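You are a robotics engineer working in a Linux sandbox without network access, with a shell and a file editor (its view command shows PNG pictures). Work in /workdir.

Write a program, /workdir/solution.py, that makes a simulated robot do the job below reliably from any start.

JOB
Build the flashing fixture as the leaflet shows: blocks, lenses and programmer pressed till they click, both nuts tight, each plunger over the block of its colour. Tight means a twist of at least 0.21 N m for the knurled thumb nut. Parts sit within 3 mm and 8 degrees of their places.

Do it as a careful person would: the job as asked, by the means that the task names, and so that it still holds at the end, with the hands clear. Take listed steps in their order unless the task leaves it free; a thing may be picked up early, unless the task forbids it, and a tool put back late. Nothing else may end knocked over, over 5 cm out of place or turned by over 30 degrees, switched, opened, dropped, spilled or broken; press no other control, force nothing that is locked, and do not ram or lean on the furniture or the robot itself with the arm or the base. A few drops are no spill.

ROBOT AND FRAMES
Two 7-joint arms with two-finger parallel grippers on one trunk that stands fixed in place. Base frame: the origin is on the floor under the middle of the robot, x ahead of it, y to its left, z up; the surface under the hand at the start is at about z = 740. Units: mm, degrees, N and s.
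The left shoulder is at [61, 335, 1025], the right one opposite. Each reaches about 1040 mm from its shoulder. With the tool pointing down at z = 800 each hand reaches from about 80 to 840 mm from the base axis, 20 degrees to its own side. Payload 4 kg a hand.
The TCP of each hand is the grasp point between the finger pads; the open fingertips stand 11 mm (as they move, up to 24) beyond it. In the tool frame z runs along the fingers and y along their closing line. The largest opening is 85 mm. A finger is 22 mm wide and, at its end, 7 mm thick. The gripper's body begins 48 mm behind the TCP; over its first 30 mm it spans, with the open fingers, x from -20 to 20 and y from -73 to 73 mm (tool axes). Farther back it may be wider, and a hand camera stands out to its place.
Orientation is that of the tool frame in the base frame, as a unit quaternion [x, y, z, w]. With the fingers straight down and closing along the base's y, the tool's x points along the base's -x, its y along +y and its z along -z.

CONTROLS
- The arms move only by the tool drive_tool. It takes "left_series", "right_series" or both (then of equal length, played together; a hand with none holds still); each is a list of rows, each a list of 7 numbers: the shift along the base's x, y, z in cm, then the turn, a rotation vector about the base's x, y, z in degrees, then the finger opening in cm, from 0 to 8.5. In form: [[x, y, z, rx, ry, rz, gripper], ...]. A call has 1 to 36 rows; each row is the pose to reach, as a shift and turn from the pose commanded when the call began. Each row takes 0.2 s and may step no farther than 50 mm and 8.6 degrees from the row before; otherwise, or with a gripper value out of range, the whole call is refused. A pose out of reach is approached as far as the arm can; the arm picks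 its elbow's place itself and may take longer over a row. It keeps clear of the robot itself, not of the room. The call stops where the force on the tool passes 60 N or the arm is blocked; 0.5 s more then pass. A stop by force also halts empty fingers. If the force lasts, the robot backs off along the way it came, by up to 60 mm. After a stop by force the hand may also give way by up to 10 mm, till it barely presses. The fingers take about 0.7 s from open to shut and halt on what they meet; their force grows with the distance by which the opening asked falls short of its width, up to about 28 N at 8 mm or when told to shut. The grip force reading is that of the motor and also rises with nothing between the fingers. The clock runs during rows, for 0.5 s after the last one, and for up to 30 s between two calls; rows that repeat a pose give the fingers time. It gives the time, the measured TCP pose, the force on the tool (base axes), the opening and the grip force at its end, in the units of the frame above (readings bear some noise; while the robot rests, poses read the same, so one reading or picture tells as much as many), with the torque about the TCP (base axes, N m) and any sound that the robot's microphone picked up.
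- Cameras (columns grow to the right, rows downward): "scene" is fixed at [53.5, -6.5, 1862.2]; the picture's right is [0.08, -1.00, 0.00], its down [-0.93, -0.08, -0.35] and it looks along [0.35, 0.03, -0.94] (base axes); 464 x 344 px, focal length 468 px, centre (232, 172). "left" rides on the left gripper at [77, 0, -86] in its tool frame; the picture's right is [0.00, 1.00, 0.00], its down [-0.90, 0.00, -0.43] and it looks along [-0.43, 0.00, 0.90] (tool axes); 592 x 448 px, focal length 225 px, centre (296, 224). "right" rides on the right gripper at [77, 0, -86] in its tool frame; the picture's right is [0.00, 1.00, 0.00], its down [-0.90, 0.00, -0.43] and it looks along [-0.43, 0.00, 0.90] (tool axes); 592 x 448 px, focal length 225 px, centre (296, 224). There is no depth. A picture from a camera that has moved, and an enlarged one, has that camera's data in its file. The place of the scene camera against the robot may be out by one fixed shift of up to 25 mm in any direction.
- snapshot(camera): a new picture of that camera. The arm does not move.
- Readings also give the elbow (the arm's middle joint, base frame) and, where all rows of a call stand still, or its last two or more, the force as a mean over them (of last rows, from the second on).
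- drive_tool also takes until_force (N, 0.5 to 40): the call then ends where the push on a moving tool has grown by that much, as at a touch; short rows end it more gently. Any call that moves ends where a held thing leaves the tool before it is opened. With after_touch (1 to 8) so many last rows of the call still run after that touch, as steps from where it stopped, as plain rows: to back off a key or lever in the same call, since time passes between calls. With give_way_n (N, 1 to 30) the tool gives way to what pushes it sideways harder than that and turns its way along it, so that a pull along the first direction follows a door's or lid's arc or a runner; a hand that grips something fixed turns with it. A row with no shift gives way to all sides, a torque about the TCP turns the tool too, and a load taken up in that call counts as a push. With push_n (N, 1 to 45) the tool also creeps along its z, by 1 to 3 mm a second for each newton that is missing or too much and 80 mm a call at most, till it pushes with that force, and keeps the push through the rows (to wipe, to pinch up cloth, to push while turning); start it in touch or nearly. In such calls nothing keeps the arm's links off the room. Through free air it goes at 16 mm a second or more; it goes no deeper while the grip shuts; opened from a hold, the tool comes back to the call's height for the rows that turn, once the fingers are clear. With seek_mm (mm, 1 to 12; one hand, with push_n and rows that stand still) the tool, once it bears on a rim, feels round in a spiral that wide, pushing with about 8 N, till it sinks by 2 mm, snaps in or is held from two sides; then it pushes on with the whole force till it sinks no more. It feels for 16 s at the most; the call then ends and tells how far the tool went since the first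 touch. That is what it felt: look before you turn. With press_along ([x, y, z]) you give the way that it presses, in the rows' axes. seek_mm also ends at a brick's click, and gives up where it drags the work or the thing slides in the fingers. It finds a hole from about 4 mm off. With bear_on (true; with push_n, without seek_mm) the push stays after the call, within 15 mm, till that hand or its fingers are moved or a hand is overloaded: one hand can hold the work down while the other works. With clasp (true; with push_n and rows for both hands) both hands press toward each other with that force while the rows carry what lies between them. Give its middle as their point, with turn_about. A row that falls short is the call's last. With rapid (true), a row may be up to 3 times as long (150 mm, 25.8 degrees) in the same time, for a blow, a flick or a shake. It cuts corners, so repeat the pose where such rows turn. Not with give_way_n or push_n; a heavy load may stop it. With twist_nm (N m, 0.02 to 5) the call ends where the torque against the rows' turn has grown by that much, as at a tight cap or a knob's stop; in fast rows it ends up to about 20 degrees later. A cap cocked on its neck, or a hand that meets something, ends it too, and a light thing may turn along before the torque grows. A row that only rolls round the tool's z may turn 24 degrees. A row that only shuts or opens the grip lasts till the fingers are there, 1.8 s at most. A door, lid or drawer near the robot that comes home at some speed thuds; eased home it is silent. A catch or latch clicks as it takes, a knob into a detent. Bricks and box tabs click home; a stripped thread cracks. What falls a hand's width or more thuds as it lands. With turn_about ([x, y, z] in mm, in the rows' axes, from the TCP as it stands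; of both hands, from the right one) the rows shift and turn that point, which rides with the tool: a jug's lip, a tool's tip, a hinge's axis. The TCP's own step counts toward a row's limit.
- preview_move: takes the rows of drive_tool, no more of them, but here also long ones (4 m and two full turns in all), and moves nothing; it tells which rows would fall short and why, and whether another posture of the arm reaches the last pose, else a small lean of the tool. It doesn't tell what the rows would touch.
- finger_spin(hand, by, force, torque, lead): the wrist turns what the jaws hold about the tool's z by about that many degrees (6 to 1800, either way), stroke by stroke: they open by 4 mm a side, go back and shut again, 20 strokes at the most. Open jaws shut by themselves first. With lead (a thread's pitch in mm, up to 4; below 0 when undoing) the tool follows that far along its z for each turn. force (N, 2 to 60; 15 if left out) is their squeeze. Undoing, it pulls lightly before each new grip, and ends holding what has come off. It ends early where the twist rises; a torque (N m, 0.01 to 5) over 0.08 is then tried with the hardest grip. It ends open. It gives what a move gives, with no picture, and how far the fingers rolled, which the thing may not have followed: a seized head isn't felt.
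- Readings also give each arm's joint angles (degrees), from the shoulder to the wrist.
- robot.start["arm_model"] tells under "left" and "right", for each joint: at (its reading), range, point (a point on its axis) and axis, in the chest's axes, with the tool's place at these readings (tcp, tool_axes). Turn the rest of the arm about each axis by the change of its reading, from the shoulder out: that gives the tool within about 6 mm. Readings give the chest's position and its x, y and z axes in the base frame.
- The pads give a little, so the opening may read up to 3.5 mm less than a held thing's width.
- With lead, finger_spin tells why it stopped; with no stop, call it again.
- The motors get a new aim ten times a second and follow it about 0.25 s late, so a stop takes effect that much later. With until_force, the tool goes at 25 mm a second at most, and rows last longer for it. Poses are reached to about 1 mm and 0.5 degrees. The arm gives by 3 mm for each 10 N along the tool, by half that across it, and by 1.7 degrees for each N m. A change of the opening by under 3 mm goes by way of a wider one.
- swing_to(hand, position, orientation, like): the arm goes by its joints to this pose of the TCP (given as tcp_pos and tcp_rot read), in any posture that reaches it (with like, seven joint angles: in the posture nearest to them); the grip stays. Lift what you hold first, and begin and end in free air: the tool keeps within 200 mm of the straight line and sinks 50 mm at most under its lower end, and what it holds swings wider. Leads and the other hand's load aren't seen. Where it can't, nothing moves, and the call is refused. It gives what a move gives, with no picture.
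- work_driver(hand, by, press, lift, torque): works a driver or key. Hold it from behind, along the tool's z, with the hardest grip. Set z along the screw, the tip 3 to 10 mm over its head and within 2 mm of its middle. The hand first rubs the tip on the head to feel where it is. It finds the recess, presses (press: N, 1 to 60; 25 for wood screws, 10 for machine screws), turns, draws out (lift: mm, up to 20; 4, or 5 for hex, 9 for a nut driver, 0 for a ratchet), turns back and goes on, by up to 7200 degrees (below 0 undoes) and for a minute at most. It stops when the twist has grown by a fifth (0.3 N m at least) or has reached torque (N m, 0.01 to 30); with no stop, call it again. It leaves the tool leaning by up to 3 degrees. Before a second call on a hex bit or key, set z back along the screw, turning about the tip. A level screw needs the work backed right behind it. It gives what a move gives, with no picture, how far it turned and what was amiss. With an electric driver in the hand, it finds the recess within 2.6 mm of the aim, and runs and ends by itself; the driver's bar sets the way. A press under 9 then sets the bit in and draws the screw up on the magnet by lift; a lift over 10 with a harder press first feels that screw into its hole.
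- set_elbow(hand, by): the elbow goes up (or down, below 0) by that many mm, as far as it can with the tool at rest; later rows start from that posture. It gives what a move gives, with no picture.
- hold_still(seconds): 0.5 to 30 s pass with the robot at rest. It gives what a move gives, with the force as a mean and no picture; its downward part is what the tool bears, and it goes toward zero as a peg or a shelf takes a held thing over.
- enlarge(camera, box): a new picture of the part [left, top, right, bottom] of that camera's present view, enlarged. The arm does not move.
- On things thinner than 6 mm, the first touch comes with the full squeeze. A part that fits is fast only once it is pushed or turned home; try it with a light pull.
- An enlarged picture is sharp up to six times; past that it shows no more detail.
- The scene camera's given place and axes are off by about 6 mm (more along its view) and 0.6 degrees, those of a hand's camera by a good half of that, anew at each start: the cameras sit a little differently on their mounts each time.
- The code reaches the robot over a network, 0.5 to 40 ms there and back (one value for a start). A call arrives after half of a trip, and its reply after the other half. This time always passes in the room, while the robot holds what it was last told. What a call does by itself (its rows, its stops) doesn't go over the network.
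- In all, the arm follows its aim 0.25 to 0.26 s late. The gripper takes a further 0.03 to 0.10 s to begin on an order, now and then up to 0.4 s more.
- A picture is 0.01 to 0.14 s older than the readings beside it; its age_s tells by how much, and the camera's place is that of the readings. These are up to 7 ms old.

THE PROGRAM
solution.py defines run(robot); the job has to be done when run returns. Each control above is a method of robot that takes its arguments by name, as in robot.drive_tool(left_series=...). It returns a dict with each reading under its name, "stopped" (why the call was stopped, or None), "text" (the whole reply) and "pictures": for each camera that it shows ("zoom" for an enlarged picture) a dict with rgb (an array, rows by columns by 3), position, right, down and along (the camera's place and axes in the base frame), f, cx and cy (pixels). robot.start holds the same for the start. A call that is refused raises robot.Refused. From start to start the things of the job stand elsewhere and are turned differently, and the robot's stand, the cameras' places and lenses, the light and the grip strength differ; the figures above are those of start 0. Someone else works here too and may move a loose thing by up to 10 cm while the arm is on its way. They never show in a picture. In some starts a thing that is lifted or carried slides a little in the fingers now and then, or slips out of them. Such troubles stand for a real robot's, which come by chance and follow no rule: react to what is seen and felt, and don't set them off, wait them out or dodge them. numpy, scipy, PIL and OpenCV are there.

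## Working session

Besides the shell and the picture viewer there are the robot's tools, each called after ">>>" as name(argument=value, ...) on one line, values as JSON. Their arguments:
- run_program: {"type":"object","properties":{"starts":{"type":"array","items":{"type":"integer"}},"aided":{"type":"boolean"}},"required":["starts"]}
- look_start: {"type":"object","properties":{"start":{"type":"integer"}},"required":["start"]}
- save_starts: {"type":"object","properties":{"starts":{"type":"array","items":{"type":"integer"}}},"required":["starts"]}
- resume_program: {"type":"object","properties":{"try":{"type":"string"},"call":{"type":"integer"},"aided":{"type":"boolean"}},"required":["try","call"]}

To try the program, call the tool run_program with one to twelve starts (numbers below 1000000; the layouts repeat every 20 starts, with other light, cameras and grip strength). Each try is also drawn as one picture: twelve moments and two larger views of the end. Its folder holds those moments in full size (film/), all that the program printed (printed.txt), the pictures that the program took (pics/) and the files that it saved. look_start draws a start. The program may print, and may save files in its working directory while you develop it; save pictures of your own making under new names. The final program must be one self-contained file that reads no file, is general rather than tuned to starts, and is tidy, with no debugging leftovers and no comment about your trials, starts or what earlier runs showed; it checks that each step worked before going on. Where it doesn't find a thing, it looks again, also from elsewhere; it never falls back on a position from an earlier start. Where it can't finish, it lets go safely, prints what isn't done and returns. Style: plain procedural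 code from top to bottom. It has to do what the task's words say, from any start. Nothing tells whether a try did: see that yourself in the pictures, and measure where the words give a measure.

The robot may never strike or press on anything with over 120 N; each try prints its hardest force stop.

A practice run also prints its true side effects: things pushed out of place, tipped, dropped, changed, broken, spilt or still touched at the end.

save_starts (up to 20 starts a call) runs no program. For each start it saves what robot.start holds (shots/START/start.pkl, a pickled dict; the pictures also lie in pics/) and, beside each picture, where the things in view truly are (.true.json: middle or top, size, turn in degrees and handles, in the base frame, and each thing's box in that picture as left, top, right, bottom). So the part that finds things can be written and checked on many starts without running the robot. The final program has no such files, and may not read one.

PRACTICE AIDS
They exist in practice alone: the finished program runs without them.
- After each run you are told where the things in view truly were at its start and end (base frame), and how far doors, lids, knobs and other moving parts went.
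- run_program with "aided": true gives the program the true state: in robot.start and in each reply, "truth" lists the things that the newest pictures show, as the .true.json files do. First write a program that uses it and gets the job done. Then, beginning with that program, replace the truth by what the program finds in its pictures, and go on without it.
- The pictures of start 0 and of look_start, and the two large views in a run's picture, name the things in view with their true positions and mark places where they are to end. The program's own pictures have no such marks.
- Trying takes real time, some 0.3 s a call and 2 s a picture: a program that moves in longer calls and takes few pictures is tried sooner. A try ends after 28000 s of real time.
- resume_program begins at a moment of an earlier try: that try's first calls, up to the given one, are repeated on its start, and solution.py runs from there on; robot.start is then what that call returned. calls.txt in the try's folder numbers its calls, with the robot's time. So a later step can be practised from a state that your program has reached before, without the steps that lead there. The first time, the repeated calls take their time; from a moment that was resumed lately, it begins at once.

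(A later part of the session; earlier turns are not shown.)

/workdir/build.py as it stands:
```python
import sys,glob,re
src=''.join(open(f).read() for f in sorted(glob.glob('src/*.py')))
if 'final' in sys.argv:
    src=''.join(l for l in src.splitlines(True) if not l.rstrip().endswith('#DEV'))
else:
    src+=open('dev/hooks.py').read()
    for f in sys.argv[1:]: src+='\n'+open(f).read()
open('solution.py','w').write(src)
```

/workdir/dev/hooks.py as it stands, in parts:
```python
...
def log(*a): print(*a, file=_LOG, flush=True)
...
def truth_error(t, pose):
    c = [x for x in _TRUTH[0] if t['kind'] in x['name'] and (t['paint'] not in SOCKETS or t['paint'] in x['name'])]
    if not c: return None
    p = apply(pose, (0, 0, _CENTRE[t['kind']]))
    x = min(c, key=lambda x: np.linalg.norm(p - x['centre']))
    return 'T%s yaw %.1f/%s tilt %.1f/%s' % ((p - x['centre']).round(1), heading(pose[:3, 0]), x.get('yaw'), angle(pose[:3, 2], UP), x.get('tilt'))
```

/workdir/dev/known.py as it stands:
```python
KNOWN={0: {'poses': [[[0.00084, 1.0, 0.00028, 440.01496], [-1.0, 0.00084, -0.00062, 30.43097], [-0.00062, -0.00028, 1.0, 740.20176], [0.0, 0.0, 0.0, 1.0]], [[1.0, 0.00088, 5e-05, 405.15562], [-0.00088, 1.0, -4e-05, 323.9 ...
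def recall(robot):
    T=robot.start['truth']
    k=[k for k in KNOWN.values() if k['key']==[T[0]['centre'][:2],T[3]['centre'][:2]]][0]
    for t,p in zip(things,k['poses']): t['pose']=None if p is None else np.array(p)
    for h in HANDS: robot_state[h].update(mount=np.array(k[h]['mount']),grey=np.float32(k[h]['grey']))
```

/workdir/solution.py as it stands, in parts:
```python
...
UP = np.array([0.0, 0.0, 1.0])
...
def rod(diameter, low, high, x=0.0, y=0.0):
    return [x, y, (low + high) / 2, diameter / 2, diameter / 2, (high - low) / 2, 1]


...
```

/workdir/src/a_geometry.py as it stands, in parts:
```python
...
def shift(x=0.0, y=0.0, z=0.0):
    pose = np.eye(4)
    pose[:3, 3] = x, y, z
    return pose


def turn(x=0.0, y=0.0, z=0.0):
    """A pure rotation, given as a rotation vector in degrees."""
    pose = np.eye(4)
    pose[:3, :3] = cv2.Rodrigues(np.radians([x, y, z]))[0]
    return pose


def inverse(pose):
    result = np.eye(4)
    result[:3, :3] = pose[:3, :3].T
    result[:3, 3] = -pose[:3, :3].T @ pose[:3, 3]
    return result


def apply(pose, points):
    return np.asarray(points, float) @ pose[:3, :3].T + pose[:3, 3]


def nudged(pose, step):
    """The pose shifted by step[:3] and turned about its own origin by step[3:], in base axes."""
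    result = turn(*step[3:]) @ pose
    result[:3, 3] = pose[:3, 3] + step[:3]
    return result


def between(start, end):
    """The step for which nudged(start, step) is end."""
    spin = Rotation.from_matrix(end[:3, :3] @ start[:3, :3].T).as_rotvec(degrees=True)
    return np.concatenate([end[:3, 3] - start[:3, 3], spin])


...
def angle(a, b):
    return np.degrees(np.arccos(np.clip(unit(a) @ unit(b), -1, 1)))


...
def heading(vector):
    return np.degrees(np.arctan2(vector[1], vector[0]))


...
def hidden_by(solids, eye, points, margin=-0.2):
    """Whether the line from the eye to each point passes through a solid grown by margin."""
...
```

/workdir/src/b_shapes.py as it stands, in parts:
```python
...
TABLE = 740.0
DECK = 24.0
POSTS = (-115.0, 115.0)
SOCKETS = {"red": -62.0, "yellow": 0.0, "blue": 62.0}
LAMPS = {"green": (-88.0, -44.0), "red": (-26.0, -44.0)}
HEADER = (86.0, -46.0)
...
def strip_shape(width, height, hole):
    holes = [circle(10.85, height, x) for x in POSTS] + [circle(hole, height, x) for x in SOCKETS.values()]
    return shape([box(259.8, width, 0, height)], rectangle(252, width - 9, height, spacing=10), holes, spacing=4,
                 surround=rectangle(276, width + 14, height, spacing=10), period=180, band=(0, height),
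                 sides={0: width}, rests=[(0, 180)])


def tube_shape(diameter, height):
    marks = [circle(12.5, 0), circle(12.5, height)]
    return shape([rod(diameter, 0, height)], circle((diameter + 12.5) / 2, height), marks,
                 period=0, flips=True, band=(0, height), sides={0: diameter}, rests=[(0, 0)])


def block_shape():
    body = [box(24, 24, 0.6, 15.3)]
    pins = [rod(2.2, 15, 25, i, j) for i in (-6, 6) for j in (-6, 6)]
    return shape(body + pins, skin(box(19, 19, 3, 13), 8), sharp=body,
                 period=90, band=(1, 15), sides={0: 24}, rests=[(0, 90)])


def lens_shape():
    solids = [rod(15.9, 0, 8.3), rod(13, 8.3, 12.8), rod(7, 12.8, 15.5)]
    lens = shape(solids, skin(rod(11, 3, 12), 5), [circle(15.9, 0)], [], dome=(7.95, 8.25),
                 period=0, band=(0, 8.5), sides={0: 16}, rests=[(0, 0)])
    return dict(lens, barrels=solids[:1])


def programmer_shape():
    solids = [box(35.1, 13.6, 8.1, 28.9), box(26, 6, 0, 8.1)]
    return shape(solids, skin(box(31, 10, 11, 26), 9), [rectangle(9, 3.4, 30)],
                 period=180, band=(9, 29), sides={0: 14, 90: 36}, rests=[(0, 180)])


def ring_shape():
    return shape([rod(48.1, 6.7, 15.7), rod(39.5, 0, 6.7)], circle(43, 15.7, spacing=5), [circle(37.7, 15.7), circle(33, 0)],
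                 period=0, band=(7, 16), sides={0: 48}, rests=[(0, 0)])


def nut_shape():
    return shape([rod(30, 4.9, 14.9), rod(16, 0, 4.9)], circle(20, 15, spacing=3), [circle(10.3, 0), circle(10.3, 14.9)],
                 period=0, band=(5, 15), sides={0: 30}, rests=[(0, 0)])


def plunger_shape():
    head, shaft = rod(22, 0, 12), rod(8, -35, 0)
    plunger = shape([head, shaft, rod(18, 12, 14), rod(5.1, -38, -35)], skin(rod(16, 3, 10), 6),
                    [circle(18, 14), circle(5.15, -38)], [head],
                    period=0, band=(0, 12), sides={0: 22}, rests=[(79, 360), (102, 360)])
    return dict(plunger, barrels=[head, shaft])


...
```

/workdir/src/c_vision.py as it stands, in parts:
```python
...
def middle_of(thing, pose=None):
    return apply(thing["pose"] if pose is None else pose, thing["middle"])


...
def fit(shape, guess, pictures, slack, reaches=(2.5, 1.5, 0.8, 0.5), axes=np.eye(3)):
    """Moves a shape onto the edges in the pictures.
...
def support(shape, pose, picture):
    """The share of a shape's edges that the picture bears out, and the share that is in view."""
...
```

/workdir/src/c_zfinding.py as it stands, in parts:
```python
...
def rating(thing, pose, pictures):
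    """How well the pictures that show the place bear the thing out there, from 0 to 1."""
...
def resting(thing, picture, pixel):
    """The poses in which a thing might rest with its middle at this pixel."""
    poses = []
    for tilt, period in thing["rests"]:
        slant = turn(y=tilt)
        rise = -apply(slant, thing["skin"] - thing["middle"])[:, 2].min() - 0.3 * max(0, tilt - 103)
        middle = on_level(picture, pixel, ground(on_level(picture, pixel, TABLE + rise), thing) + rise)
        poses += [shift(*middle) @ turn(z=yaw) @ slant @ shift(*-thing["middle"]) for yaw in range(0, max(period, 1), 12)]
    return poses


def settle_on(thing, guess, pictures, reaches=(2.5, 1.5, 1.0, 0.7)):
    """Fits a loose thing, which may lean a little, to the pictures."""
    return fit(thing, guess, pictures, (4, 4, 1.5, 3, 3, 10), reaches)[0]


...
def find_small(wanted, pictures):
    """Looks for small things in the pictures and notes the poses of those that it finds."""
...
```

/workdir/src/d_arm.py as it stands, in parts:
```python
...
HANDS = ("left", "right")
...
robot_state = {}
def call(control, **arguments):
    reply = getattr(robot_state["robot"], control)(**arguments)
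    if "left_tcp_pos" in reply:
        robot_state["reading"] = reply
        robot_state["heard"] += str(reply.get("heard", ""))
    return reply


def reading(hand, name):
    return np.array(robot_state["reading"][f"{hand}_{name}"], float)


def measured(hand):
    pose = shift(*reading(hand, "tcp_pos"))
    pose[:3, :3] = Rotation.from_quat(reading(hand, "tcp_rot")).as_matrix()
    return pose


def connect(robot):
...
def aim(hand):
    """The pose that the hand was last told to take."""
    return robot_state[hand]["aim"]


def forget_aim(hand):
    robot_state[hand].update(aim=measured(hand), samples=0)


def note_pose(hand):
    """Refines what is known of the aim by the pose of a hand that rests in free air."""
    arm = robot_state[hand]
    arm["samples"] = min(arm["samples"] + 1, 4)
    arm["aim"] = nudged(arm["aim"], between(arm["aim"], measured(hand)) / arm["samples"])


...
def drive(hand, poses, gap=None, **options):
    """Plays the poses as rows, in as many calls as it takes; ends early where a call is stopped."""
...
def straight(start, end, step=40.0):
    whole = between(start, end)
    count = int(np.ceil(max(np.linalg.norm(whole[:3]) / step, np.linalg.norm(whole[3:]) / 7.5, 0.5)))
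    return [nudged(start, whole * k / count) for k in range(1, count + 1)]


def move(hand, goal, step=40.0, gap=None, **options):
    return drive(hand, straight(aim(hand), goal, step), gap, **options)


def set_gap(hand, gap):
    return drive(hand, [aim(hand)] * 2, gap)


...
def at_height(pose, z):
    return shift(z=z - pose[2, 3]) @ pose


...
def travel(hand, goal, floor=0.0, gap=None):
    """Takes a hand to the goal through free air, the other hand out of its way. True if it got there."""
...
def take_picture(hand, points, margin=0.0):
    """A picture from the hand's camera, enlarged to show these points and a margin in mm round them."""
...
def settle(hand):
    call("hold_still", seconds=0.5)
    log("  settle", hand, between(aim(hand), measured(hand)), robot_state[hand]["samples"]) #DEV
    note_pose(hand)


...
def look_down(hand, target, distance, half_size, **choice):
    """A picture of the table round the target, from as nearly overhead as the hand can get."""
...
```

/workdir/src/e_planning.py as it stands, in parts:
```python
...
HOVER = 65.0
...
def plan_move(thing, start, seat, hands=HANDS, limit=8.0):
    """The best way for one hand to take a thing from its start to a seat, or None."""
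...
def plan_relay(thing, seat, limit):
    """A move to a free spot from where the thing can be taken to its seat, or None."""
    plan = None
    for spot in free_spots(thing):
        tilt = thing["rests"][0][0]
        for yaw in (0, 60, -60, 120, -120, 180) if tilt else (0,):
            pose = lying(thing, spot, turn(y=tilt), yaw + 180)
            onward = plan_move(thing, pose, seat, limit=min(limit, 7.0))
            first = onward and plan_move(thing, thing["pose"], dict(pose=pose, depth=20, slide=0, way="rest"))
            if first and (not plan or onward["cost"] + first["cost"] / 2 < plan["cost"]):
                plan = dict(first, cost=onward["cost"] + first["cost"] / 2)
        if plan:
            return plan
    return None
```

```bash
cd /workdir; python3 - <<'EOF'
s=open('src/b_shapes.py').read()
s=s.replace("sides={0: width}, rests=[(0, 180)])","sides={0: width}, rests=[(0, 0, 180)])")
s=s.replace("sides={0: diameter}, rests=[(0, 0)])","sides={0: diameter}, rests=[(0, 0, 0), (0, 90, 180)])")
s=s.replace("sides={0: 24}, rests=[(0, 90)])","sides={0: 24}, rests=[(0, 0, 90), (0, 90, 360), (0, 180, 90)])")
s=s.replace("sides={0: 16}, rests=[(0, 0)])","sides={0: 16}, rests=[(0, 0, 0), (0, 90, 360), (0, 135, 360), (0, 180, 0)])")
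s=s.replace("sides={0: 14, 90: 36}, rests=[(0, 180)])","sides={0: 14, 90: 36},\n                 rests=[(0, 0, 180), (0, 90, 360), (90, 0, 360), (0, 180, 180)])")
s=s.replace("sides={0: 48}, rests=[(0, 0)])","sides={0: 48}, rests=[(0, 0, 0), (0, 90, 360), (0, 180, 0)])")
s=s.replace("sides={0: 30}, rests=[(0, 0)])","sides={0: 30}, rests=[(0, 0, 0), (0, 90, 360), (0, 180, 0)])")
s=s.replace("rests=[(79, 360), (102, 360)])","rests=[(0, 79, 360), (0, 102, 360), (0, 180, 0)], usual=2)")
open('src/b_shapes.py','w').write(s)
s=open('src/c_zfinding.py').read()
s=s.replace('''    for tilt, period in thing["rests"]:
        slant = turn(y=tilt)
        rise = -apply(slant, thing["skin"] - thing["middle"])[:, 2].min() - 0.3 * max(0, tilt - 103)
''','''    for *tilt, period in thing["rests"] if thing.get("fallen") else thing["rests"][:thing.get("usual", 1)]:
        slant = turn(*tilt)
        rise = -apply(slant, thing["skin"] - thing["middle"])[:, 2].min()
''')
open('src/c_zfinding.py','w').write(s)
s=open('src/e_planning.py').read()
s=s.replace('''        tilt = thing["rests"][0][0]
''','''        tilt = thing["rests"][0][1]
''')
open('src/e_planning.py','w').write(s)
EOF
cat > src/f_work.py <<'EOF'


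# ---------------------------------------------------------------- taking and setting parts

def thing_of(kind):
    return next(thing for thing in things if thing["kind"] == kind)


def name_of(thing):
    return f"{thing['paint']} {thing['kind']}" if thing["kind"] in ("block", "lens", "plunger") else thing["kind"]


def seats():
    """The places of the parts in the leaflet's order.

    Each lies on a host; a part goes depth mm into it, and may slide the last slide mm by itself.
    """
    table = [("block", colour, "base", (x, 0, DECK), 6, 0, "click") for colour, x in SOCKETS.items()]
    table += [("programmer", "orange", "base", (*HEADER, DECK + 0.8), 6.5, 0, "click")]
    table += [("lens", colour, "base", (*LAMPS[colour], DECK + 3), 10, 0, "click") for colour in ("red", "green")]
    table += [("bush", "brass", "base", (x, 0, DECK), 92, 21, "slide") for x in POSTS]
    table += [("plate", "orange", "base", (0, 0, DECK + 16), 76, 0, "slide")]
    table += [("ring", "white", "plate", (x, 0, 1.3), 6.7, 0, "slide") for x in SOCKETS.values()]
    table += [("sleeve", "dark", "base", (x, 0, DECK + 24), 68, 9, "slide") for x in POSTS]
    table += [("bar", "bright", "base", (0, 0, DECK + 64), 28, 0, "slide")]
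    table += [("nut", "white", "base", (x, 0, DECK + 74), 18, 0, "screw") for x in POSTS]
    table += [("plunger", colour, "bar", (x, 0, 10), 38, 15, "slide") for colour, x in SOCKETS.items()]
    return [dict(kind=kind, paint=paint, host=thing_of(host), place=shift(*place), depth=depth, slide=slide, way=way)
            for kind, paint, host, place, depth, slide, way in table]


def nearest_twin(thing, pose, like):
    """The twin of a pose that is turned most like another."""
    if pose[:3, 2] @ like[:3, 2] < 0 and thing.get("flips"):
        pose = pose @ shift(z=2 * thing["middle"][2]) @ turn(x=180)
    yaw = heading(pose[:3, :3].T @ like[:3, 0] + np.cross(pose[:3, :3].T @ like[:3, 1], UP))
    return pose @ turn(z=thing["period"] * round(yaw / thing["period"]) if thing["period"] else yaw)


def levelled(pose):
    """The pose set exactly upright where it is nearly so."""
    if angle(pose[:3, 2], UP) > 2.5:
        return pose
    return shift(*pose[:3, 3]) @ turn(z=heading(pose[:3, 0]))


def look_at(hand, thing, pose, margin):
    settle(hand)
    return take_picture(hand, apply(pose, thing["skin"]), margin)


def lower(hand, goal, force, step=5.0):
    """Moves the hand down to the goal till it feels a push. Gives how far above the goal it stays."""
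    samples = robot_state[hand]["samples"]
    if "row's line" in str(move(hand, goal, step, until_force=force)["stopped"]):
        robot_state[hand].update(aim=at_height(goal, measured(hand)[2, 3]), samples=min(samples, 1))
    return measured(hand)[2, 3] - goal[2, 3]


def rise(hand, height):
    move(hand, shift(z=height) @ aim(hand), 20)


def lose(thing, places):
    """Notes that a thing is no longer where it was, and where to look for it first."""
    log("LOSE", name_of(thing), np.round(places), truth_error(thing, shift(*places[0]))) #DEV
    thing.update(pose=None, fitted=False, places=places)


def holding(hand):
    """Whether the fingers still have their thing; if not, it is given up as fallen."""
    arm = robot_state[hand]
    if abs(reading(hand, "finger_gap") - arm["width"]) < 4:
        return True
    thing, here = arm["held"], apply(measured(hand) @ arm["grip"], arm["held"]["middle"])
    arm.update(held=None, grip=None)
    lose(thing, [arm["taken"], here, (arm["taken"] + here) / 2])
    thing["fallen"] = True
    set_gap(hand, min(arm["width"] + 10, 85))
    return False


def grip_seen(hand, guess):
    """How a new picture shows the held thing to lie in the hand, and how well it bears that out."""
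    thing = robot_state[hand]["held"]
    picture = look_at(hand, thing, measured(hand) @ guess, 9)
    tool = picture["tool"]
    pose = fit(thing, tool @ guess, [picture], (3, 0.6, 3, 0.5, 4, 0.5), (2.5, 1.5, 0.8, 0.5, 0.4), tool[:3, :3])[0]
    return inverse(tool) @ pose, support(thing, pose, picture)[0]


def take(thing, plan):
    """Grasps a thing as planned and lifts it. True if it is in the hand."""
    hand, arm = plan["hand"], robot_state[plan["hand"]]
    if not travel(hand, shift(z=HOVER) @ plan["start"] @ inverse(plan["grip"]), gap=plan["gap"]):
        return False
    was = thing["pose"]
    picture = look_at(hand, thing, was, 25)
    pose = max((levelled(settle_on(thing, guess, [picture])) for guess in (was, slide(thing, was, picture, 12)[1])),
               key=lambda pose: rating(thing, pose, [picture]))
    log("PICK", name_of(thing), between(was, pose), rating(thing, pose, [picture]), truth_error(thing, pose)) #DEV
    if rating(thing, pose, [picture]) < 0.45:
        lose(thing, [middle_of(thing)])
        return False
    thing["pose"] = pose
    start = nearest_twin(thing, pose, plan["start"])
    if np.linalg.norm(middle_of(thing) - middle_of(thing, was)) > 4 or np.abs(between(plan["start"], start)[3:]).max() > 8:
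        return False
    if lower(hand, start @ inverse(plan["grip"]), 6) < 3:
        set_gap(hand, 0)
        offset = between(plan["grip"], inverse(measured(hand)) @ start)
        arm.update(held=thing, grip=nudged(plan["grip"], offset * (1, 0, 1, 0, 1, 0)), width=plan["width"],
                   taken=middle_of(thing))
        if abs(reading(hand, "finger_gap") - plan["width"]) < 2.5:
            seen, borne = grip_seen(hand, arm["grip"])
            error = between(arm["grip"], seen)
            log("GRIP", name_of(thing), error, borne) #DEV
            if borne > 0.45 and np.abs(error[:3]).max() < 3.5:
                arm.update(grip=nudged(arm["grip"], error * (0, 1, 0, 0, 0, 0)), seen=seen, borne=borne)
                thing["pose"] = None
                rise(hand, HOVER)
                return holding(hand)
        arm.update(held=None, grip=None)
        set_gap(hand, plan["gap"])
    rise(hand, HOVER)
    lose(thing, [middle_of(thing)])
    return False


def look_in_hand(hand):
    """Checks how the thing lies in the hand, and follows it where it has slid."""
    arm = robot_state[hand]
    seen, borne = grip_seen(hand, arm["seen"])
    change = between(arm["seen"], seen)
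    log("HAND", name_of(arm["held"]), change, borne, truth_error(arm["held"], measured(hand) @ arm["grip"])) #DEV
    if np.linalg.norm(change[:3]) > 1.3 or abs(change[4]) > 2:
        arm.update(grip=nudged(arm["grip"], change * (1, 0, 1, 0, 1, 0)), seen=seen)


def move_with(host, pose):
    """Gives a host a new pose; what is fitted goes along with the base."""
    change = pose @ inverse(host["pose"])
    for thing in things:
        if thing is host or thing["fitted"] and host["kind"] == "base":
            thing["pose"] = change @ thing["pose"]


def look_at_seat(hand, seat):
    """Measures anew where the seat's host stands."""
    host = seat["host"]
    picture = take_picture(hand, seat["pose"][:3, 3] + np.outer((0, seat["depth"]), UP), 125 if seat["place"][0, 3] == 0 else 70)
    pose = fit(host, host["pose"], [picture], (1.5, 1.5, 0.1, 0.03, 0.03, 0.5), (2.5, 1.5, 0.8, 0.5))[0]
    log("HOST", between(host["pose"], pose)[[0, 1, 5]], support(host, pose, picture), truth_error(host, pose)) #DEV
    if support(host, pose, picture)[0] > 0.45:
        move_with(host, pose)
    seat["pose"] = host["pose"] @ seat["place"]


def let_go(hand):
    """Opens the fingers a little, unloaded, and draws the hand up."""
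    arm = robot_state[hand]
    arm["held"]["pose"] = measured(hand) @ arm["grip"]
    arm.update(held=None, grip=None)
    drive(hand, [at_height(aim(hand), measured(hand)[2, 3])] * 3, arm["width"] + 7)
    rise(hand, HOVER)


def clear_height(hand, pose, lowest):
    """The least height above a pose at which no post hides the held thing from the camera."""
    arm, base = robot_state[hand], thing_of("base")
    for height in np.arange(lowest, lowest + 100, 15):
        local = inverse(base["pose"]) @ shift(z=height) @ pose
        eye = (local @ inverse(arm["grip"]) @ arm["mount"])[:3, 3]
        if not hidden_by([rod(16, 0, 120, x) for x in POSTS if abs(x - local[0, 3]) > 20 and arm["held"]["radius"] < 60]
                         + [rod(1, 0, 1)], eye, apply(local, arm["held"]["skin"])).any():
            break
    return height


def press_home(hand, goal):
    """Presses a part down till it clicks. True if it is home."""
    robot_state["heard"] = ""
    for force in (12, 10, 8):
        short = lower(hand, shift(z=-2 - force / 3.3) @ at_height(goal, min(goal[2, 3], aim(hand)[2, 3])), force, 1.0)
        above = measured(hand)[2, 3] - goal[2, 3]
        log("PRESS", force, above, robot_state["heard"]) #DEV
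        if "snap" in robot_state["heard"]:
            return True
        if above > 3.5:
            return False
    return above < 1.5


def slide_home(hand, goal, depth, release):
    """Feeds a part in gently, and lets it down to where it is to be released. True if it got there."""
    if lower(hand, shift(z=max(depth - 6, -1.5)) @ goal, 7, 1.0) > 3.5:
        return False
    for _ in range(3):
        if depth < 8 or lower(hand, shift(z=release or -1) @ goal, 9) < 3:
            return True
        sideways = reading(hand, "force") * (1, 1, 0)
        goal = shift(*sideways / 6) @ goal
    return False


def screw_home(hand, goal, depth):
    """Sets a nut on its thread and spins it down till it is tight. True if it is."""
    above = lower(hand, shift(z=depth - 8) @ goal, 5, 1.0) + depth - 8
    log("NUT above", above) #DEV
    for _ in range(5):
        reply = call("finger_spin", hand=hand, by=1800, lead=1.25, torque=0.35)
        forget_aim(hand)
        log("SPIN", measured(hand)[2, 3] - goal[2, 3], reply["text"][-700:].replace("\n", " | ")) #DEV
        if reply["stopped"] or measured(hand)[2, 3] - goal[2, 3] < 0.5:
            break
    return True


def set_in(plan):
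    """Carries the held part to its seat and fits it there. True if it went home; the hand ends empty."""
    hand, seat = plan["hand"], plan["seat"]
    arm = robot_state[hand]
    thing, end = arm["held"], plan["end"]
    for attempt, (dx, dy) in enumerate(((0, 0), (0, 0), (1.4, 0), (-1.4, 0), (0, 1.4), (0, -1.4), (2.8, 0), (-2.8, 0))):
        if attempt in (0, 1, 4):
            there = travel(hand, shift(z=clear_height(hand, end, seat["depth"] + 12)) @ end @ inverse(arm["grip"]))
            if not holding(hand) or not there:
                return False
            look_in_hand(hand)
            look_at_seat(hand, seat)
            end = nearest_twin(thing, seat["pose"], end)
        goal = end @ inverse(arm["grip"])
        goal = shift(*(dy * goal[:3, 1] + dx * np.cross(UP, goal[:3, 1]))) @ goal
        lower(hand, shift(z=seat["depth"] + 3) @ goal, 6)
        note_pose(hand)
        if not holding(hand):
            return False
        log("ENTER", attempt, between(shift(z=seat["depth"] + 3) @ goal, measured(hand))) #DEV
        if seat["way"] == "click":
            home = press_home(hand, goal)
        elif seat["way"] == "screw":
            home = screw_home(hand, goal, seat["depth"])
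        else:
            home = slide_home(hand, goal, seat["depth"], plan["release"])
        log("HOME", home, between(goal, measured(hand)), reading(hand, "force")) #DEV
        if home:
            let_go(hand)
            thing["pose"] = end
            picture = look_at(hand, thing, end, 15)
            pose = fit(thing, end, [picture], (1, 1, 0.3, 0.3, 0.3, 2))[0]
            log("END", name_of(thing), between(end, pose), rating(thing, pose, [picture]), truth_error(thing, pose)) #DEV
            thing.update(pose=pose, fitted=True)
            return True
        move(hand, shift(z=seat["depth"] + 4) @ goal, 10)
        if not holding(hand):
            return False
    return False


def set_down(plan):
    """Carries the held thing to a free spot and leaves it there."""
    hand = plan["hand"]
    arm = robot_state[hand]
    there = travel(hand, shift(z=30) @ plan["end"] @ inverse(arm["grip"]))
    if holding(hand) and there:
        look_in_hand(hand)
        goal = plan["end"] @ inverse(arm["grip"])
        if lower(hand, shift(z=5) @ goal, 5) < 2:
            lower(hand, shift(z=-2) @ goal, 3, 1.0)
        if holding(hand):
            thing = arm["held"]
            let_go(hand)
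            thing["pose"] = plan["end"]


def search(thing):
    """Looks for a lost thing where it was last."""
    for place in thing["places"]:
        target = np.array([*place[:2], TABLE])
        hand = min(HANDS, key=lambda hand: np.linalg.norm(target - aim(hand)[:3, 3]))
        picture = look_down(hand, target, 330, 190)
        if picture:
            find_small([thing], [picture])
            log("SEARCH", name_of(thing), thing.get("score"), thing["pose"] is not None and truth_error(thing, thing["pose"])) #DEV
        if thing["pose"] is not None:
            return


def assemble(seat):
    """Brings a part to its seat. True if it is fitted."""
    for _ in range(8):
        loose = [thing for thing in things
                 if (thing["kind"], thing["paint"]) == (seat["kind"], seat["paint"]) and not thing["fitted"]]
        for thing in loose:
            if thing["pose"] is None and "places" in thing:
                search(thing)
        loose = [thing for thing in loose if thing["pose"] is not None]
        seat["pose"] = seat["host"]["pose"] @ seat["place"]
        plans = [(plan_move(thing, thing["pose"], seat), thing) for thing in loose]
        if not any(plan for plan, _ in plans):
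            plans = [(plan_relay(thing, seat, 8), thing) for thing in loose]
        if not any(plan for plan, _ in plans):
            return False
        plan, thing = min((pair for pair in plans if pair[0]), key=lambda pair: pair[0]["cost"])
        log("JOB", name_of(thing), plan["seat"]["way"], plan["hand"], round(plan["cost"], 1), plan["release"], between(turn(), plan["grip"])) #DEV
        if not take(thing, plan):
            continue
        if plan["seat"] is not seat:
            set_down(plan)
        elif set_in(plan):
            return True
        if robot_state[plan["hand"]]["held"]:
            return False
    return False
EOF
cat > dev/t_2.py <<'EOF'
def run(robot):
    connect(robot); recall(robot)
    for hand in HANDS:
        drive(hand,straight(aim(hand),at_height(aim(hand),1060)))
    S=seats()
    which=[k for k in KNOWN if KNOWN[k]['key']==[robot.start['truth'][0]['centre'][:2],robot.start['truth'][3]['centre'][:2]]][0]
    for k,seat in enumerate(S):
        if which in (19,14,16) and k in (0,1,2,3,4,5,9,10,11): continue
        if which==5 and k==3: continue
        ok=assemble(seat); log('DONE',k,ok,_N[0])
        if not ok:
            print('failed',k,seat['kind'])
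            if any(robot_state[h]['held'] for h in HANDS) or k in (6,7,8,12,13,14): return
EOF
cat > dev/show.sh <<'EOF'
#!/bin/bash
# usage: show.sh rundir pattern
grep -E "^(${2:-JOB|PICK|GRIP|HAND|HOST|ENTER|PRESS|HOME|END|LOSE|SEARCH|DONE|NUT|SPIN})" $1/log.txt | sed -E "s/np.float64//g; s/([0-9]\.[0-9]{2})[0-9]+/\1/g; s/ +/ /g" | cut -c1-${3:-170}
EOF
chmod +x dev/show.sh; python3 build.py dev/known.py dev/t_2.py; python3 -c "import solution"; rm -f log.txt
```

```text
(no output)
```

>>> run_program(starts=[3,5,1,16,14,19], aided=true)

```text
start 3: the program ran to its end; ended at 876 s after 435 calls; force stops 0; side effects: fx pusher yellow is still touched; picture: runs/014_start3/film.png
truly, at the start (base frame, mm): blue fixture base middle [490.0, 30.0, 798.0], turned -90.0 degrees; brown nest plate middle [455.0, 387.0, 760.0], turned 0.0 degrees; silver bridge bar middle [455.0, 317.0, 761.0], turned 0.0 degrees; short brass bush middle [300.0, 125.0, 748.0], turned -8.0 degrees; long black sleeve middle [608.0, 193.0, 760.0], turned 162.0 degrees; short brass bush middle [600.0, 135.0, 748.0], turned -133.0 degrees; long black sleeve middle [466.0, 500.0, 760.0], turned -127.0 degrees; white nest ring middle [351.0, 72.0, 748.0], turned 89.0 degrees; red plunger middle [649.0, -214.0, 748.0], turned 144.0 degrees; white nest ring middle [496.0, -341.0, 752.0], turned -71.0 degrees; yellow plunger middle [607.0, 67.0, 748.0], turned 151.0 degrees; white nest ring middle [318.0, -60.0, 748.0], turned -11.0 degrees; blue plunger middle [386.0, 7.0, 748.0], turned -84.0 degrees; knurled thumb nut middle [392.0, -473.0, 747.0], turned 20.0 degrees; knurled thumb nut middle [362.0, -416.0, 747.0], turned -15.0 degrees; red probe block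 middle [623.0, -443.0, 752.0], turned 166.0 degrees
truly, at the end (base frame, mm): blue fixture base middle [490.0, 30.0, 798.0], turned -90.0 degrees; brown nest plate middle [490.0, 31.0, 784.0], turned -90.0 degrees; silver bridge bar middle [490.0, 30.0, 833.0], turned -90.0 degrees; short brass bush middle [490.0, 145.0, 772.0], turned 7.0 degrees; long black sleeve middle [490.0, 145.0, 808.0], turned 146.0 degrees; short brass bush middle [490.0, -85.0, 772.0], turned -153.0 degrees; long black sleeve middle [490.0, -85.0, 808.0], turned 164.0 degrees; white nest ring middle [489.0, 93.0, 789.0], turned 84.0 degrees; red plunger middle [489.0, -32.0, 826.0], turned 34.0 degrees; white nest ring middle [490.0, 30.0, 789.0], turned -23.0 degrees; yellow plunger middle [491.0, 34.0, 870.0], turned -32.0 degrees; white nest ring middle [491.0, -31.0, 789.0], turned -23.0 degrees; blue plunger middle [386.0, 7.0, 748.0], turned -84.0 degrees; knurled thumb nut middle [490.0, 145.0, 853.0], turned -78.0 degrees; knurled thumb nut middle [490.0, -85.0, 845.0], turned -13.0 degrees; red probe block middle [490.0, 92.0, 777.0], turned -90.0 degrees
failed 18 plunger

start 5: the program ran to its end; ended at 654 s after 385 calls; force stops 0; side effects: fx pusher red is still touched; picture: runs/014_start5/film.png
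truly, at the start (base frame, mm): blue fixture base middle [490.0, 130.0, 798.0], turned -90.0 degrees; brown nest plate middle [471.0, 494.0, 760.0], turned -5.0 degrees; silver bridge bar middle [464.0, 424.0, 761.0], turned -5.0 degrees; short brass bush middle [491.0, 333.0, 752.0], turned -60.0 degrees; long black sleeve middle [273.0, 420.0, 760.0], turned -171.0 degrees; short brass bush middle [355.0, 338.0, 752.0], turned 143.0 degrees; long black sleeve middle [302.0, 190.0, 760.0], turned 39.0 degrees; white nest ring middle [611.0, 110.0, 748.0], turned 85.0 degrees; red plunger middle [517.0, -116.0, 752.0], turned -6.0 degrees; white nest ring middle [371.0, 35.0, 748.0], turned 7.0 degrees; yellow plunger middle [384.0, -90.0, 752.0], turned 66.0 degrees; white nest ring middle [653.0, -162.0, 748.0], turned -79.0 degrees; blue plunger middle [291.0, -244.0, 754.0], turned -102.0 degrees; knurled thumb nut middle [448.0, -241.0, 751.0], turned 131.0 degrees; knurled thumb nut middle [281.0, 114.0, 747.0], turned 104.0 degrees; red probe block middle [321.0, -176.0, 756.0], turned 47.0 degrees
truly, at the end (base frame, mm): blue fixture base middle [490.0, 130.0, 798.0], turned -90.0 degrees; brown nest plate middle [490.0, 131.0, 784.0], turned -90.0 degrees; silver bridge bar middle [490.0, 130.0, 833.0], turned -90.0 degrees; short brass bush middle [490.0, 246.0, 772.0], turned -84.0 degrees; long black sleeve middle [490.0, 15.0, 808.0], turned 135.0 degrees; short brass bush middle [490.0, 16.0, 772.0], turned 98.0 degrees; long black sleeve middle [490.0, 246.0, 808.0], turned 66.0 degrees; white nest ring middle [489.0, 193.0, 789.0], turned 72.0 degrees; red plunger middle [488.0, 59.0, 871.0], turned 56.0 degrees; white nest ring middle [489.0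, 69.0, 789.0], turned 7.0 degrees; yellow plunger middle [384.0, -91.0, 752.0], turned 66.0 degrees; white nest ring middle [490.0, 131.0, 789.0], turned -49.0 degrees; blue plunger middle [291.0, -244.0, 754.0], turned -102.0 degrees; knurled thumb nut middle [463.0, -21.0, 753.0], turned 7.0 degrees; knurled thumb nut middle [490.0, 245.0, 851.0], turned 40.0 degrees; red probe block middle [490.0, 192.0, 777.0], turned 90.0 degrees
failed 17 plunger

start 1: the program ran to its end; ended at 595 s after 371 calls; force stops 0; side effects: fx pusher red is still touched; picture: runs/014_start1/film.png
truly, at the start (base frame, mm): blue fixture base middle [490.0, 130.0, 798.0], turned -90.0 degrees; brown nest plate middle [448.0, 505.0, 760.0], turned 2.0 degrees; silver bridge bar middle [450.0, 435.0, 761.0], turned 2.0 degrees; short brass bush middle [400.0, 186.0, 748.0], turned -5.0 degrees; long black sleeve middle [664.0, 388.0, 760.0], turned 57.0 degrees; short brass bush middle [610.0, 105.0, 748.0], turned -140.0 degrees; long black sleeve middle [378.0, 266.0, 760.0], turned -30.0 degrees; white nest ring middle [511.0, -83.0, 752.0], turned 17.0 degrees; red plunger middle [612.0, 22.0, 748.0], turned -45.0 degrees; white nest ring middle [323.0, -233.0, 752.0], turned -57.0 degrees; yellow plunger middle [359.0, 97.0, 748.0], turned -25.0 degrees; white nest ring middle [656.0, -222.0, 748.0], turned -5.0 degrees; blue plunger middle [295.0, -73.0, 756.0], turned 102.0 degrees; knurled thumb nut middle [356.0, -7.0, 747.0], turned 17.0 degrees; knurled thumb nut middle [447.0, -349.0, 747.0], turned -173.0 degrees; red probe block middle [345.0, -60.0, 756.0], turned -91.0 degrees
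truly, at the end (base frame, mm): blue fixture base middle [490.0, 130.0, 798.0], turned -90.0 degrees; brown nest plate middle [489.0, 131.0, 784.0], turned -90.0 degrees; silver bridge bar middle [490.0, 130.0, 833.0], turned -90.0 degrees; short brass bush middle [490.0, 16.0, 772.0], turned -8.0 degrees; long black sleeve middle [490.0, 246.0, 808.0], turned 34.0 degrees; short brass bush middle [490.0, 246.0, 772.0], turned -130.0 degrees; long black sleeve middle [490.0, 15.0, 808.0], turned -49.0 degrees; white nest ring middle [490.0, 69.0, 789.0], turned 34.0 degrees; red plunger middle [496.0, 36.0, 873.0], turned -153.0 degrees; white nest ring middle [489.0, 193.0, 789.0], turned -41.0 degrees; yellow plunger middle [359.0, 97.0, 748.0], turned -25.0 degrees; white nest ring middle [489.0, 131.0, 789.0], turned 30.0 degrees; blue plunger middle [295.0, -72.0, 756.0], turned 99.0 degrees; knurled thumb nut middle [650.0, 195.0, 754.0], turned 121.0 degrees; knurled thumb nut middle [498.0, -54.0, 757.0], turned -51.0 degrees; red probe block middle [490.0, 192.0, 777.0], turned -180.0 degrees
failed 2 block
failed 4 lens
failed 17 plunger

start 16: the program ran to its end; ended at 679 s after 275 calls; force stops 0; side effects: none; picture: runs/014_start16/film.png
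truly, at the start (base frame, mm): blue fixture base middle [540.0, 180.0, 798.0], turned -90.0 degrees; brown nest plate middle [517.0, 559.0, 760.0], turned 1.0 degrees; silver bridge bar middle [519.0, 489.0, 761.0], turned 1.0 degrees; short brass bush middle [660.0, 421.0, 752.0], turned 85.0 degrees; long black sleeve middle [380.0, 281.0, 760.0], turned -78.0 degrees; short brass bush middle [674.0, 253.0, 748.0], turned 148.0 degrees; long black sleeve middle [507.0, 430.0, 764.0], turned -31.0 degrees; white nest ring middle [647.0, 79.0, 748.0], turned -175.0 degrees; red plunger middle [567.0, -244.0, 754.0], turned 45.0 degrees; white nest ring middle [352.0, 56.0, 748.0], turned -135.0 degrees; yellow plunger middle [655.0, -127.0, 758.0], turned 102.0 degrees; white nest ring middle [440.0, -312.0, 748.0], turned 166.0 degrees; blue plunger middle [676.0, -278.0, 748.0], turned 70.0 degrees; knurled thumb nut middle [516.0, -279.0, 747.0], turned 95.0 degrees; knurled thumb nut middle [348.0, 205.0, 747.0], turned 13.0 degrees; red probe block middle [397.0, 177.0, 752.0], turned -157.0 degrees
truly, at the end (base frame, mm): blue fixture base middle [540.0, 180.0, 798.0], turned -90.0 degrees; brown nest plate middle [540.0, 181.0, 784.0], turned -90.0 degrees; silver bridge bar middle [540.0, 180.0, 833.0], turned -90.0 degrees; short brass bush middle [540.0, 65.0, 772.0], turned 51.0 degrees; long black sleeve middle [540.0, 65.0, 808.0], turned -99.0 degrees; short brass bush middle [540.0, 295.0, 772.0], turned 139.0 degrees; long black sleeve middle [540.0, 295.0, 808.0], turned -54.0 degrees; white nest ring middle [647.0, 79.0, 748.0], turned -175.0 degrees; red plunger middle [540.0, 117.0, 826.0], turned 125.0 degrees; white nest ring middle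 [348.0, 56.0, 748.0], turned -141.0 degrees; yellow plunger middle [539.0, 179.0, 826.0], turned 116.0 degrees; white nest ring middle [440.0, -312.0, 748.0], turned 166.0 degrees; blue plunger middle [539.0, 242.0, 826.0], turned 125.0 degrees; knurled thumb nut middle [540.0, 295.0, 845.0], turned 170.0 degrees; red probe block middle [397.0, 177.0, 752.0], turned -157.0 degrees; yellow probe block middle [546.0, -177.0, 756.0], turned 38.0 degrees

start 14: the program ran to its end; ended at 792 s after 240 calls; force stops 0; side effects: fx pusher blue is still touched; picture: runs/014_start14/film.png
truly, at the start (base frame, mm): blue fixture base middle [488.0, 122.0, 798.0], turned -180.0 degrees; brown nest plate middle [479.0, 381.0, 760.0], turned -1.0 degrees; silver bridge bar middle [478.0, 311.0, 761.0], turned -1.0 degrees; short brass bush middle [311.0, 102.0, 748.0], turned -160.0 degrees; long black sleeve middle [559.0, 235.0, 764.0], turned 149.0 degrees; short brass bush middle [387.0, 7.0, 748.0], turned -95.0 degrees; long black sleeve middle [414.0, 226.0, 764.0], turned -5.0 degrees; white nest ring middle [537.0, -111.0, 748.0], turned 50.0 degrees; red plunger middle [620.0, -275.0, 748.0], turned 171.0 degrees; white nest ring middle [558.0, 1.0, 748.0], turned 106.0 degrees; yellow plunger middle [606.0, -392.0, 748.0], turned -76.0 degrees; white nest ring middle [510.0, -411.0, 748.0], turned -147.0 degrees; blue plunger middle [295.0, -182.0, 755.0], turned -116.0 degrees; knurled thumb nut middle [321.0, 19.0, 747.0], turned -116.0 degrees; knurled thumb nut middle [331.0, -349.0, 752.0], turned -120.0 degrees; red probe block middle [464.0, -126.0, 752.0], turned 118.0 degrees
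truly, at the end (base frame, mm): blue fixture base middle [488.0, 122.0, 798.0], turned -180.0 degrees; brown nest plate middle [488.0, 122.0, 784.0], turned 0.0 degrees; silver bridge bar middle [487.0, 122.0, 833.0], turned 0.0 degrees; short brass bush middle [373.0, 122.0, 772.0], turned -104.0 degrees; long black sleeve middle [603.0, 123.0, 808.0], turned 134.0 degrees; short brass bush middle [603.0, 122.0, 772.0], turned -68.0 degrees; long black sleeve middle [373.0, 122.0, 808.0], turned -24.0 degrees; white nest ring middle [537.0, -111.0, 748.0], turned 50.0 degrees; red plunger middle [620.0, -275.0, 748.0], turned 171.0 degrees; white nest ring middle [558.0, 1.0, 748.0], turned 106.0 degrees; yellow plunger middle [606.0, -392.0, 748.0], turned -76.0 degrees; blue plunger middle [414.0, 118.0, 867.0], turned 143.0 degrees; knurled thumb nut middle [603.0, 122.0, 845.0], turned 68.0 degrees; knurled thumb nut middle [373.0, 122.0, 845.0], turned 75.0 degrees; red probe block middle [464.0, -126.0, 752.0], turned 118.0 degrees; blue probe block middle [348.0, -36.0, 752.0], turned 171.0 degrees
failed 17 plunger
failed 18 plunger
failed 19 plunger

start 19: the program ran to its end; ended at 786 s after 234 calls; force stops 0; side effects: fx pusher red is still touched; picture: runs/014_start19/film.png
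truly, at the start (base frame, mm): blue fixture base middle [440.0, 30.0, 798.0], turned -90.0 degrees; brown nest plate middle [405.0, 387.0, 760.0], turned 0.0 degrees; silver bridge bar middle [405.0, 317.0, 761.0], turned 0.0 degrees; short brass bush middle [395.0, 509.0, 748.0], turned -37.0 degrees; long black sleeve middle [354.0, 275.0, 764.0], turned -59.0 degrees; short brass bush middle [583.0, 234.0, 748.0], turned 131.0 degrees; long black sleeve middle [532.0, 187.0, 760.0], turned -96.0 degrees; white nest ring middle [566.0, -404.0, 750.0], turned -112.0 degrees; red plunger middle [340.0, -277.0, 752.0], turned 91.0 degrees; white nest ring middle [453.0, -265.0, 752.0], turned -90.0 degrees; yellow plunger middle [245.0, -280.0, 756.0], turned 85.0 degrees; white nest ring middle [471.0, -181.0, 752.0], turned -144.0 degrees; blue plunger middle [316.0, -20.0, 748.0], turned -31.0 degrees; knurled thumb nut middle [234.0, -160.0, 747.0], turned -146.0 degrees; knurled thumb nut middle [380.0, -366.0, 751.0], turned -178.0 degrees; red probe block middle [314.0, -443.0, 752.0], turned 10.0 degrees
truly, at the end (base frame, mm): blue fixture base middle [440.0, 30.0, 798.0], turned -90.0 degrees; brown nest plate middle [440.0, 31.0, 784.0], turned -90.0 degrees; silver bridge bar middle [440.0, 30.0, 833.0], turned -90.0 degrees; short brass bush middle [440.0, 145.0, 772.0], turned -97.0 degrees; long black sleeve middle [440.0, -85.0, 808.0], turned -109.0 degrees; short brass bush middle [440.0, -85.0, 772.0], turned 62.0 degrees; long black sleeve middle [439.0, 145.0, 808.0], turned -107.0 degrees; white nest ring middle [566.0, -404.0, 750.0], turned -112.0 degrees; red plunger middle [442.0, -43.0, 871.0], turned -150.0 degrees; white nest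 ring middle [453.0, -265.0, 752.0], turned -90.0 degrees; yellow plunger middle [245.0, -280.0, 757.0], turned 85.0 degrees; white nest ring middle [471.0, -181.0, 752.0], turned -144.0 degrees; blue plunger middle [316.0, -20.0, 748.0], turned -31.0 degrees; knurled thumb nut middle [440.0, 145.0, 845.0], turned -43.0 degrees; knurled thumb nut middle [440.0, -85.0, 845.0], turned -104.0 degrees; red probe block middle [314.0, -443.0, 752.0], turned 10.0 degrees
failed 17 plunger
```

```bash
cd /workdir
dev/show.sh runs/014_start3 "JOB (nut|.*plunger)|NUT|SPIN|DONE 1[5-9]" 900 | head -24; echo; dev/show.sh runs/014_start3 | tail -36
```

```text
JOB nut screw right 1.6 0.0 [ 0. 0. 27.1 -0. -180. -0. ]
NUT above 15.45
SPIN 18.95 | left_mean force: [-0.27, 0.06, -1.01] | left_torque: [-0.02, 0.02, 0.0] | left_finger_gap: 35.7 | left_grip_force: 0.1 | left_joint angles: [-49.1, 13.0, 8.0, 90.2, -1.7, 77.0, 2.3] | left_elbow: [120.2, 409.8, 1437.5] | right_tcp_pos: [490.1, 147.2, 884.3] | right_tcp_rot: [0.84, 0.53, -0.00, 0.0] | right_force: [0.1, 0.0, 1.0] | right_mean force: [-0.04, 1.41, 2.4] | right_torque: [0.06, 0.01, 0.02] | right_finger_gap: 0.0 | right_grip_force: 27.6 | right_joint angles: [39.4, 55.8, -23.1, 50.4, 19.4, 77.0, 7.4] | right_elbow: [332.3, -112.9, 1263.7] | chest position: [0.0, -0.1, 1024.9] | chest axes: [[1.0, 0.0, 0.0], [0.0, 1.0, 0.0], [0.0, 0.0, 1.0]] | fingers rolled: 160.0 | strokes: 2 | stopped: the grip shut on nothing
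DONE 15 True 309
JOB nut screw right 1.5 0.0 [ 0. 0. 27.1 -0. -180. -0. ]
NUT above 11.78
SPIN 5.58 t_force: [0.2, -0.6, 0.3] | left_mean force: [-0.11, 0.15, 0.21] | left_torque: [0.03, -0.03, -0.02] | left_finger_gap: 35.7 | left_grip_force: 0.1 | left_joint angles: [-49.1, 13.0, 8.0, 90.2, -1.7, 77.0, 2.3] | left_elbow: [120.2, 409.8, 1437.5] | right_tcp_pos: [490.1, -84.7, 871.4] | right_tcp_rot: [-0.07, 0.99, -0.00, -0.00] | right_force: [-0.2, -0.3, -0.2] | right_mean force: [-0.2, 0.04, 0.08] | right_torque: [0.0, 0.02, 0.0] | right_finger_gap: 44.1 | right_grip_force: 0.0 | right_joint angles: [55.7, 40.7, 43.3, 92.0, -30.7, 60.4, -174.5] | right_elbow: [222.0, -104.1, 1342.2] | chest position: [0.0, -0.1, 1024.9] | chest axes: [[1.0, 0.0, 0.0], [0.0, 1.0, 0.0], [0.0, 0.0, 1.0]] | fingers rolled: 920.0 | strokes: 6
SPIN 2.98 left_force: [0.9, -0.2, 0.3] | left_mean force: [0.06, -0.1, 0.03] | left_torque: [0.0, -0.01, 0.0] | left_finger_gap: 35.7 | left_grip_force: 0.0 | left_joint angles: [-49.1, 13.0, 8.1, 90.2, -1.7, 77.1, 2.3] | left_elbow: [120.2, 409.8, 1437.5] | right_tcp_pos: [490.5, -85.0, 868.8] | right_tcp_rot: [-0.07, 0.99, 0.00, -0.00] | right_force: [-0.5, -0.8, -0.2] | right_mean force: [0.01, -0.08, 0.0] | right_torque: [0.02, 0.01, 0.03] | right_finger_gap: 44.5 | right_grip_force: 0.0 | right_joint angles: [55.3, 41.2, 43.9, 91.9, -32.5, 61.0, -172.8] | right_elbow: [225.4, -102.7, 1336.3] | chest position: [0.0, -0.1, 1024.9] | chest axes: [[1.0, 0.0, 0.0], [0.0, 1.0, 0.0], [0.0, 0.0, 1.0]] | fingers rolled: 900.0 | strokes: 6
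SPIN 2.18 5] | left_torque: [-0.01, 0.02, -0.01] | left_finger_gap: 35.7 | left_grip_force: 0.1 | left_joint angles: [-49.1, 13.0, 8.1, 90.2, -1.7, 77.1, 2.3] | left_elbow: [120.2, 409.8, 1437.5] | right_tcp_pos: [489.6, -85.0, 868.0] | right_tcp_rot: [1.0, 0.01, -0.00, -0.00] | right_force: [-0.5, 0.1, 0.6] | right_mean force: [-0.09, -0.12, 0.01] | right_torque: [-0.03, -0.01, -0.01] | right_finger_gap: 44.5 | right_grip_force: 0.1 | right_joint angles: [28.5, 35.9, -1.1, 91.0, 0.2, 53.8, -27.5] | right_elbow: [275.5, -216.9, 1363.1] | chest position: [0.0, -0.1, 1024.9] | chest axes: [[1.0, 0.0, 0.0], [0.0, 1.0, 0.0], [0.0, 0.0, 1.0]] | fingers rolled: 398.0 | strokes: 5 | stopped: the twist at the wrist rose to the torque asked for
DONE 16 True 330
JOB red plunger rest right 3.8 0.0 [ -6.38 0. 19.21 0. 101. 0. ]
JOB red plunger slide left 3.2 6.0 [ -5.66 0. 23.63 0. 135. 0. ]
DONE 17 True 365
JOB yellow plunger slide left 3.6 6.0 [ 6.55 0. 22.56 -0. -125. -0. ]
DONE 18 False 435

HAND red plunger [-0.23 -0. 0.16 0.01 -0.32 0.04] 0.90 T[-0.5 0.1 -0.7] yaw -119.7/150.0 tilt 79.2/79
JOB red plunger slide left 3.2 6.0 [ -5.66 0. 23.63 0. 135. 0. ]
PICK red plunger [-3.25 1.2 -0.95 -0.19 0.06 2.13] 0.88 T[-0.7 -1. -0.5] yaw -118.1/150.0 tilt 79.2/79
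GRIP red plunger [-0.35 0.19 -0.46 -0.03 -0.02 -0.03] 0.95
HAND red plunger [ 0.35 -0.02 0.38 0.05 2.31 0.04] 0.99 T[ 0.8 -0.9 -0.8] yaw 133.6/32.0 tilt 0.3/0
HOST [0.47 0.01 0.05] (0.58, (0.23)) T[-0. 0.4 0.4] yaw 90.0/-90.0 tilt 0.5/0
ENTER 0 [-1.19 0.31 -0.27 -0.16 -0.08 -0.04]
HOME True [0.11 0.21 5.83 0.02 0. 0.26] [ 3. -0.5 2.1]
END red plunger [-0.73 1.21 -0.01 -0.03 -0.02 0.01] 0.54 T[ 0.5 -1.6 -1.2] yaw 133.7/34.0 tilt 1.6/0
DONE 17 True 365
JOB yellow plunger slide left 3.6 6.0 [ 6.55 0. 22.56 -0. -125. -0. ]
PICK yellow plunger [-1.7 0.17 -0.33 -0.1 0.1 -1.97] 0.90 T[-0.2 -0.2 0.3] yaw 60.5/151.0 tilt 79.3/79
GRIP yellow plunger [ 0.28 0.22 -0.52 -0.11 -0.74 0.15] 0.91
HAND yellow plunger [-0.43 0.03 0.91 -0.04 1.5 0.06] 0.98 T[-0. -0.1 0.3] yaw -121.9/-32.0 tilt 0.3/1
HOST [ 0.42 0.32 -0.63] (0.52, (0.62)) T[0.4 0.8 0.4] yaw 89.6/-90.0 tilt 1.6/0
ENTER 0 [-0.45 -0.97 0.04 0.09 -0.24 -0.07]
HOME False [-0.55 -0.47 34.34 -0.27 -0.44 -0.11] [-0.2 -0.4 0.3]
HAND yellow plunger [-0.31 0.1 0.45 -0.05 1.81 0.08] 0.96 T[-0.4 -0.4 -0.4] yaw -121.6/-32.0 tilt 0.2/1
HOST [ 0.53 0.18 -0.02] (0.26, (0.63)) T[1.1 1.2 0.6] yaw 90.4/-90.0 tilt 4.8/0
ENTER 1 [ 0.45 0.63 0.84 -0.15 0.09 0.08]
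HOME False [ 0.85 0.43 34.14 -0.15 0.09 0.08] [-0.4 0.3 1.5]
ENTER 2 [-0.53 -0.5 0.04 -0.15 0.09 0.08]
HOME False [ 1.07 0.8 34.44 0.13 -0.1 -0.14] [-0.3 0.1 2.1]
ENTER 3 [ 0.64 -0.34 -0.76 0.02 -0.11 -0.05]
HOME False [ 0.04 0.56 34.24 0.06 0.03 -0.12] [0. 0.1 1.2]
HAND yellow plunger [-0.28 -0.07 0.1 0.14 1.74 -0.21] 0.97 T[-0.4 -1. -0.4] yaw -121.8/-32.0 tilt 0.1/1
HOST [ 0.41 0.14 -0.04] (0.26, (0.63)) T[1. 1.2 0.6] yaw 90.4/-90.0 tilt 4.8/0
ENTER 4 [ 0.73 -0.59 -0.46 0.11 -0.06 -0.09]
HOME False [ 0.83 -0.39 34.34 -0.14 -0.25 -0.23] [0.2 0.4 1.1]
ENTER 5 [ 1.38 -0.76 -1.46 -0.05 -0.2 -0.28]
HOME False [ 0.28 0.94 34.44 0.16 -0.14 0.15] [0.6 0.1 1. ]
ENTER 6 [ 0.28 0.57 -0.56 0.16 -0.14 0.15]
HOME False [-0.72 0.87 34.14 -0.48 0.14 -0.19] [-0.3 0.4 1.2]
ENTER 7 [-1.17 -0.02 -0.06 0.02 0.3 -0.17]
HOME False [-0.97 0.28 34.04 -0.26 -0.14 -0.07] [0.4 0.9 0.8]
DONE 18 False 435
```

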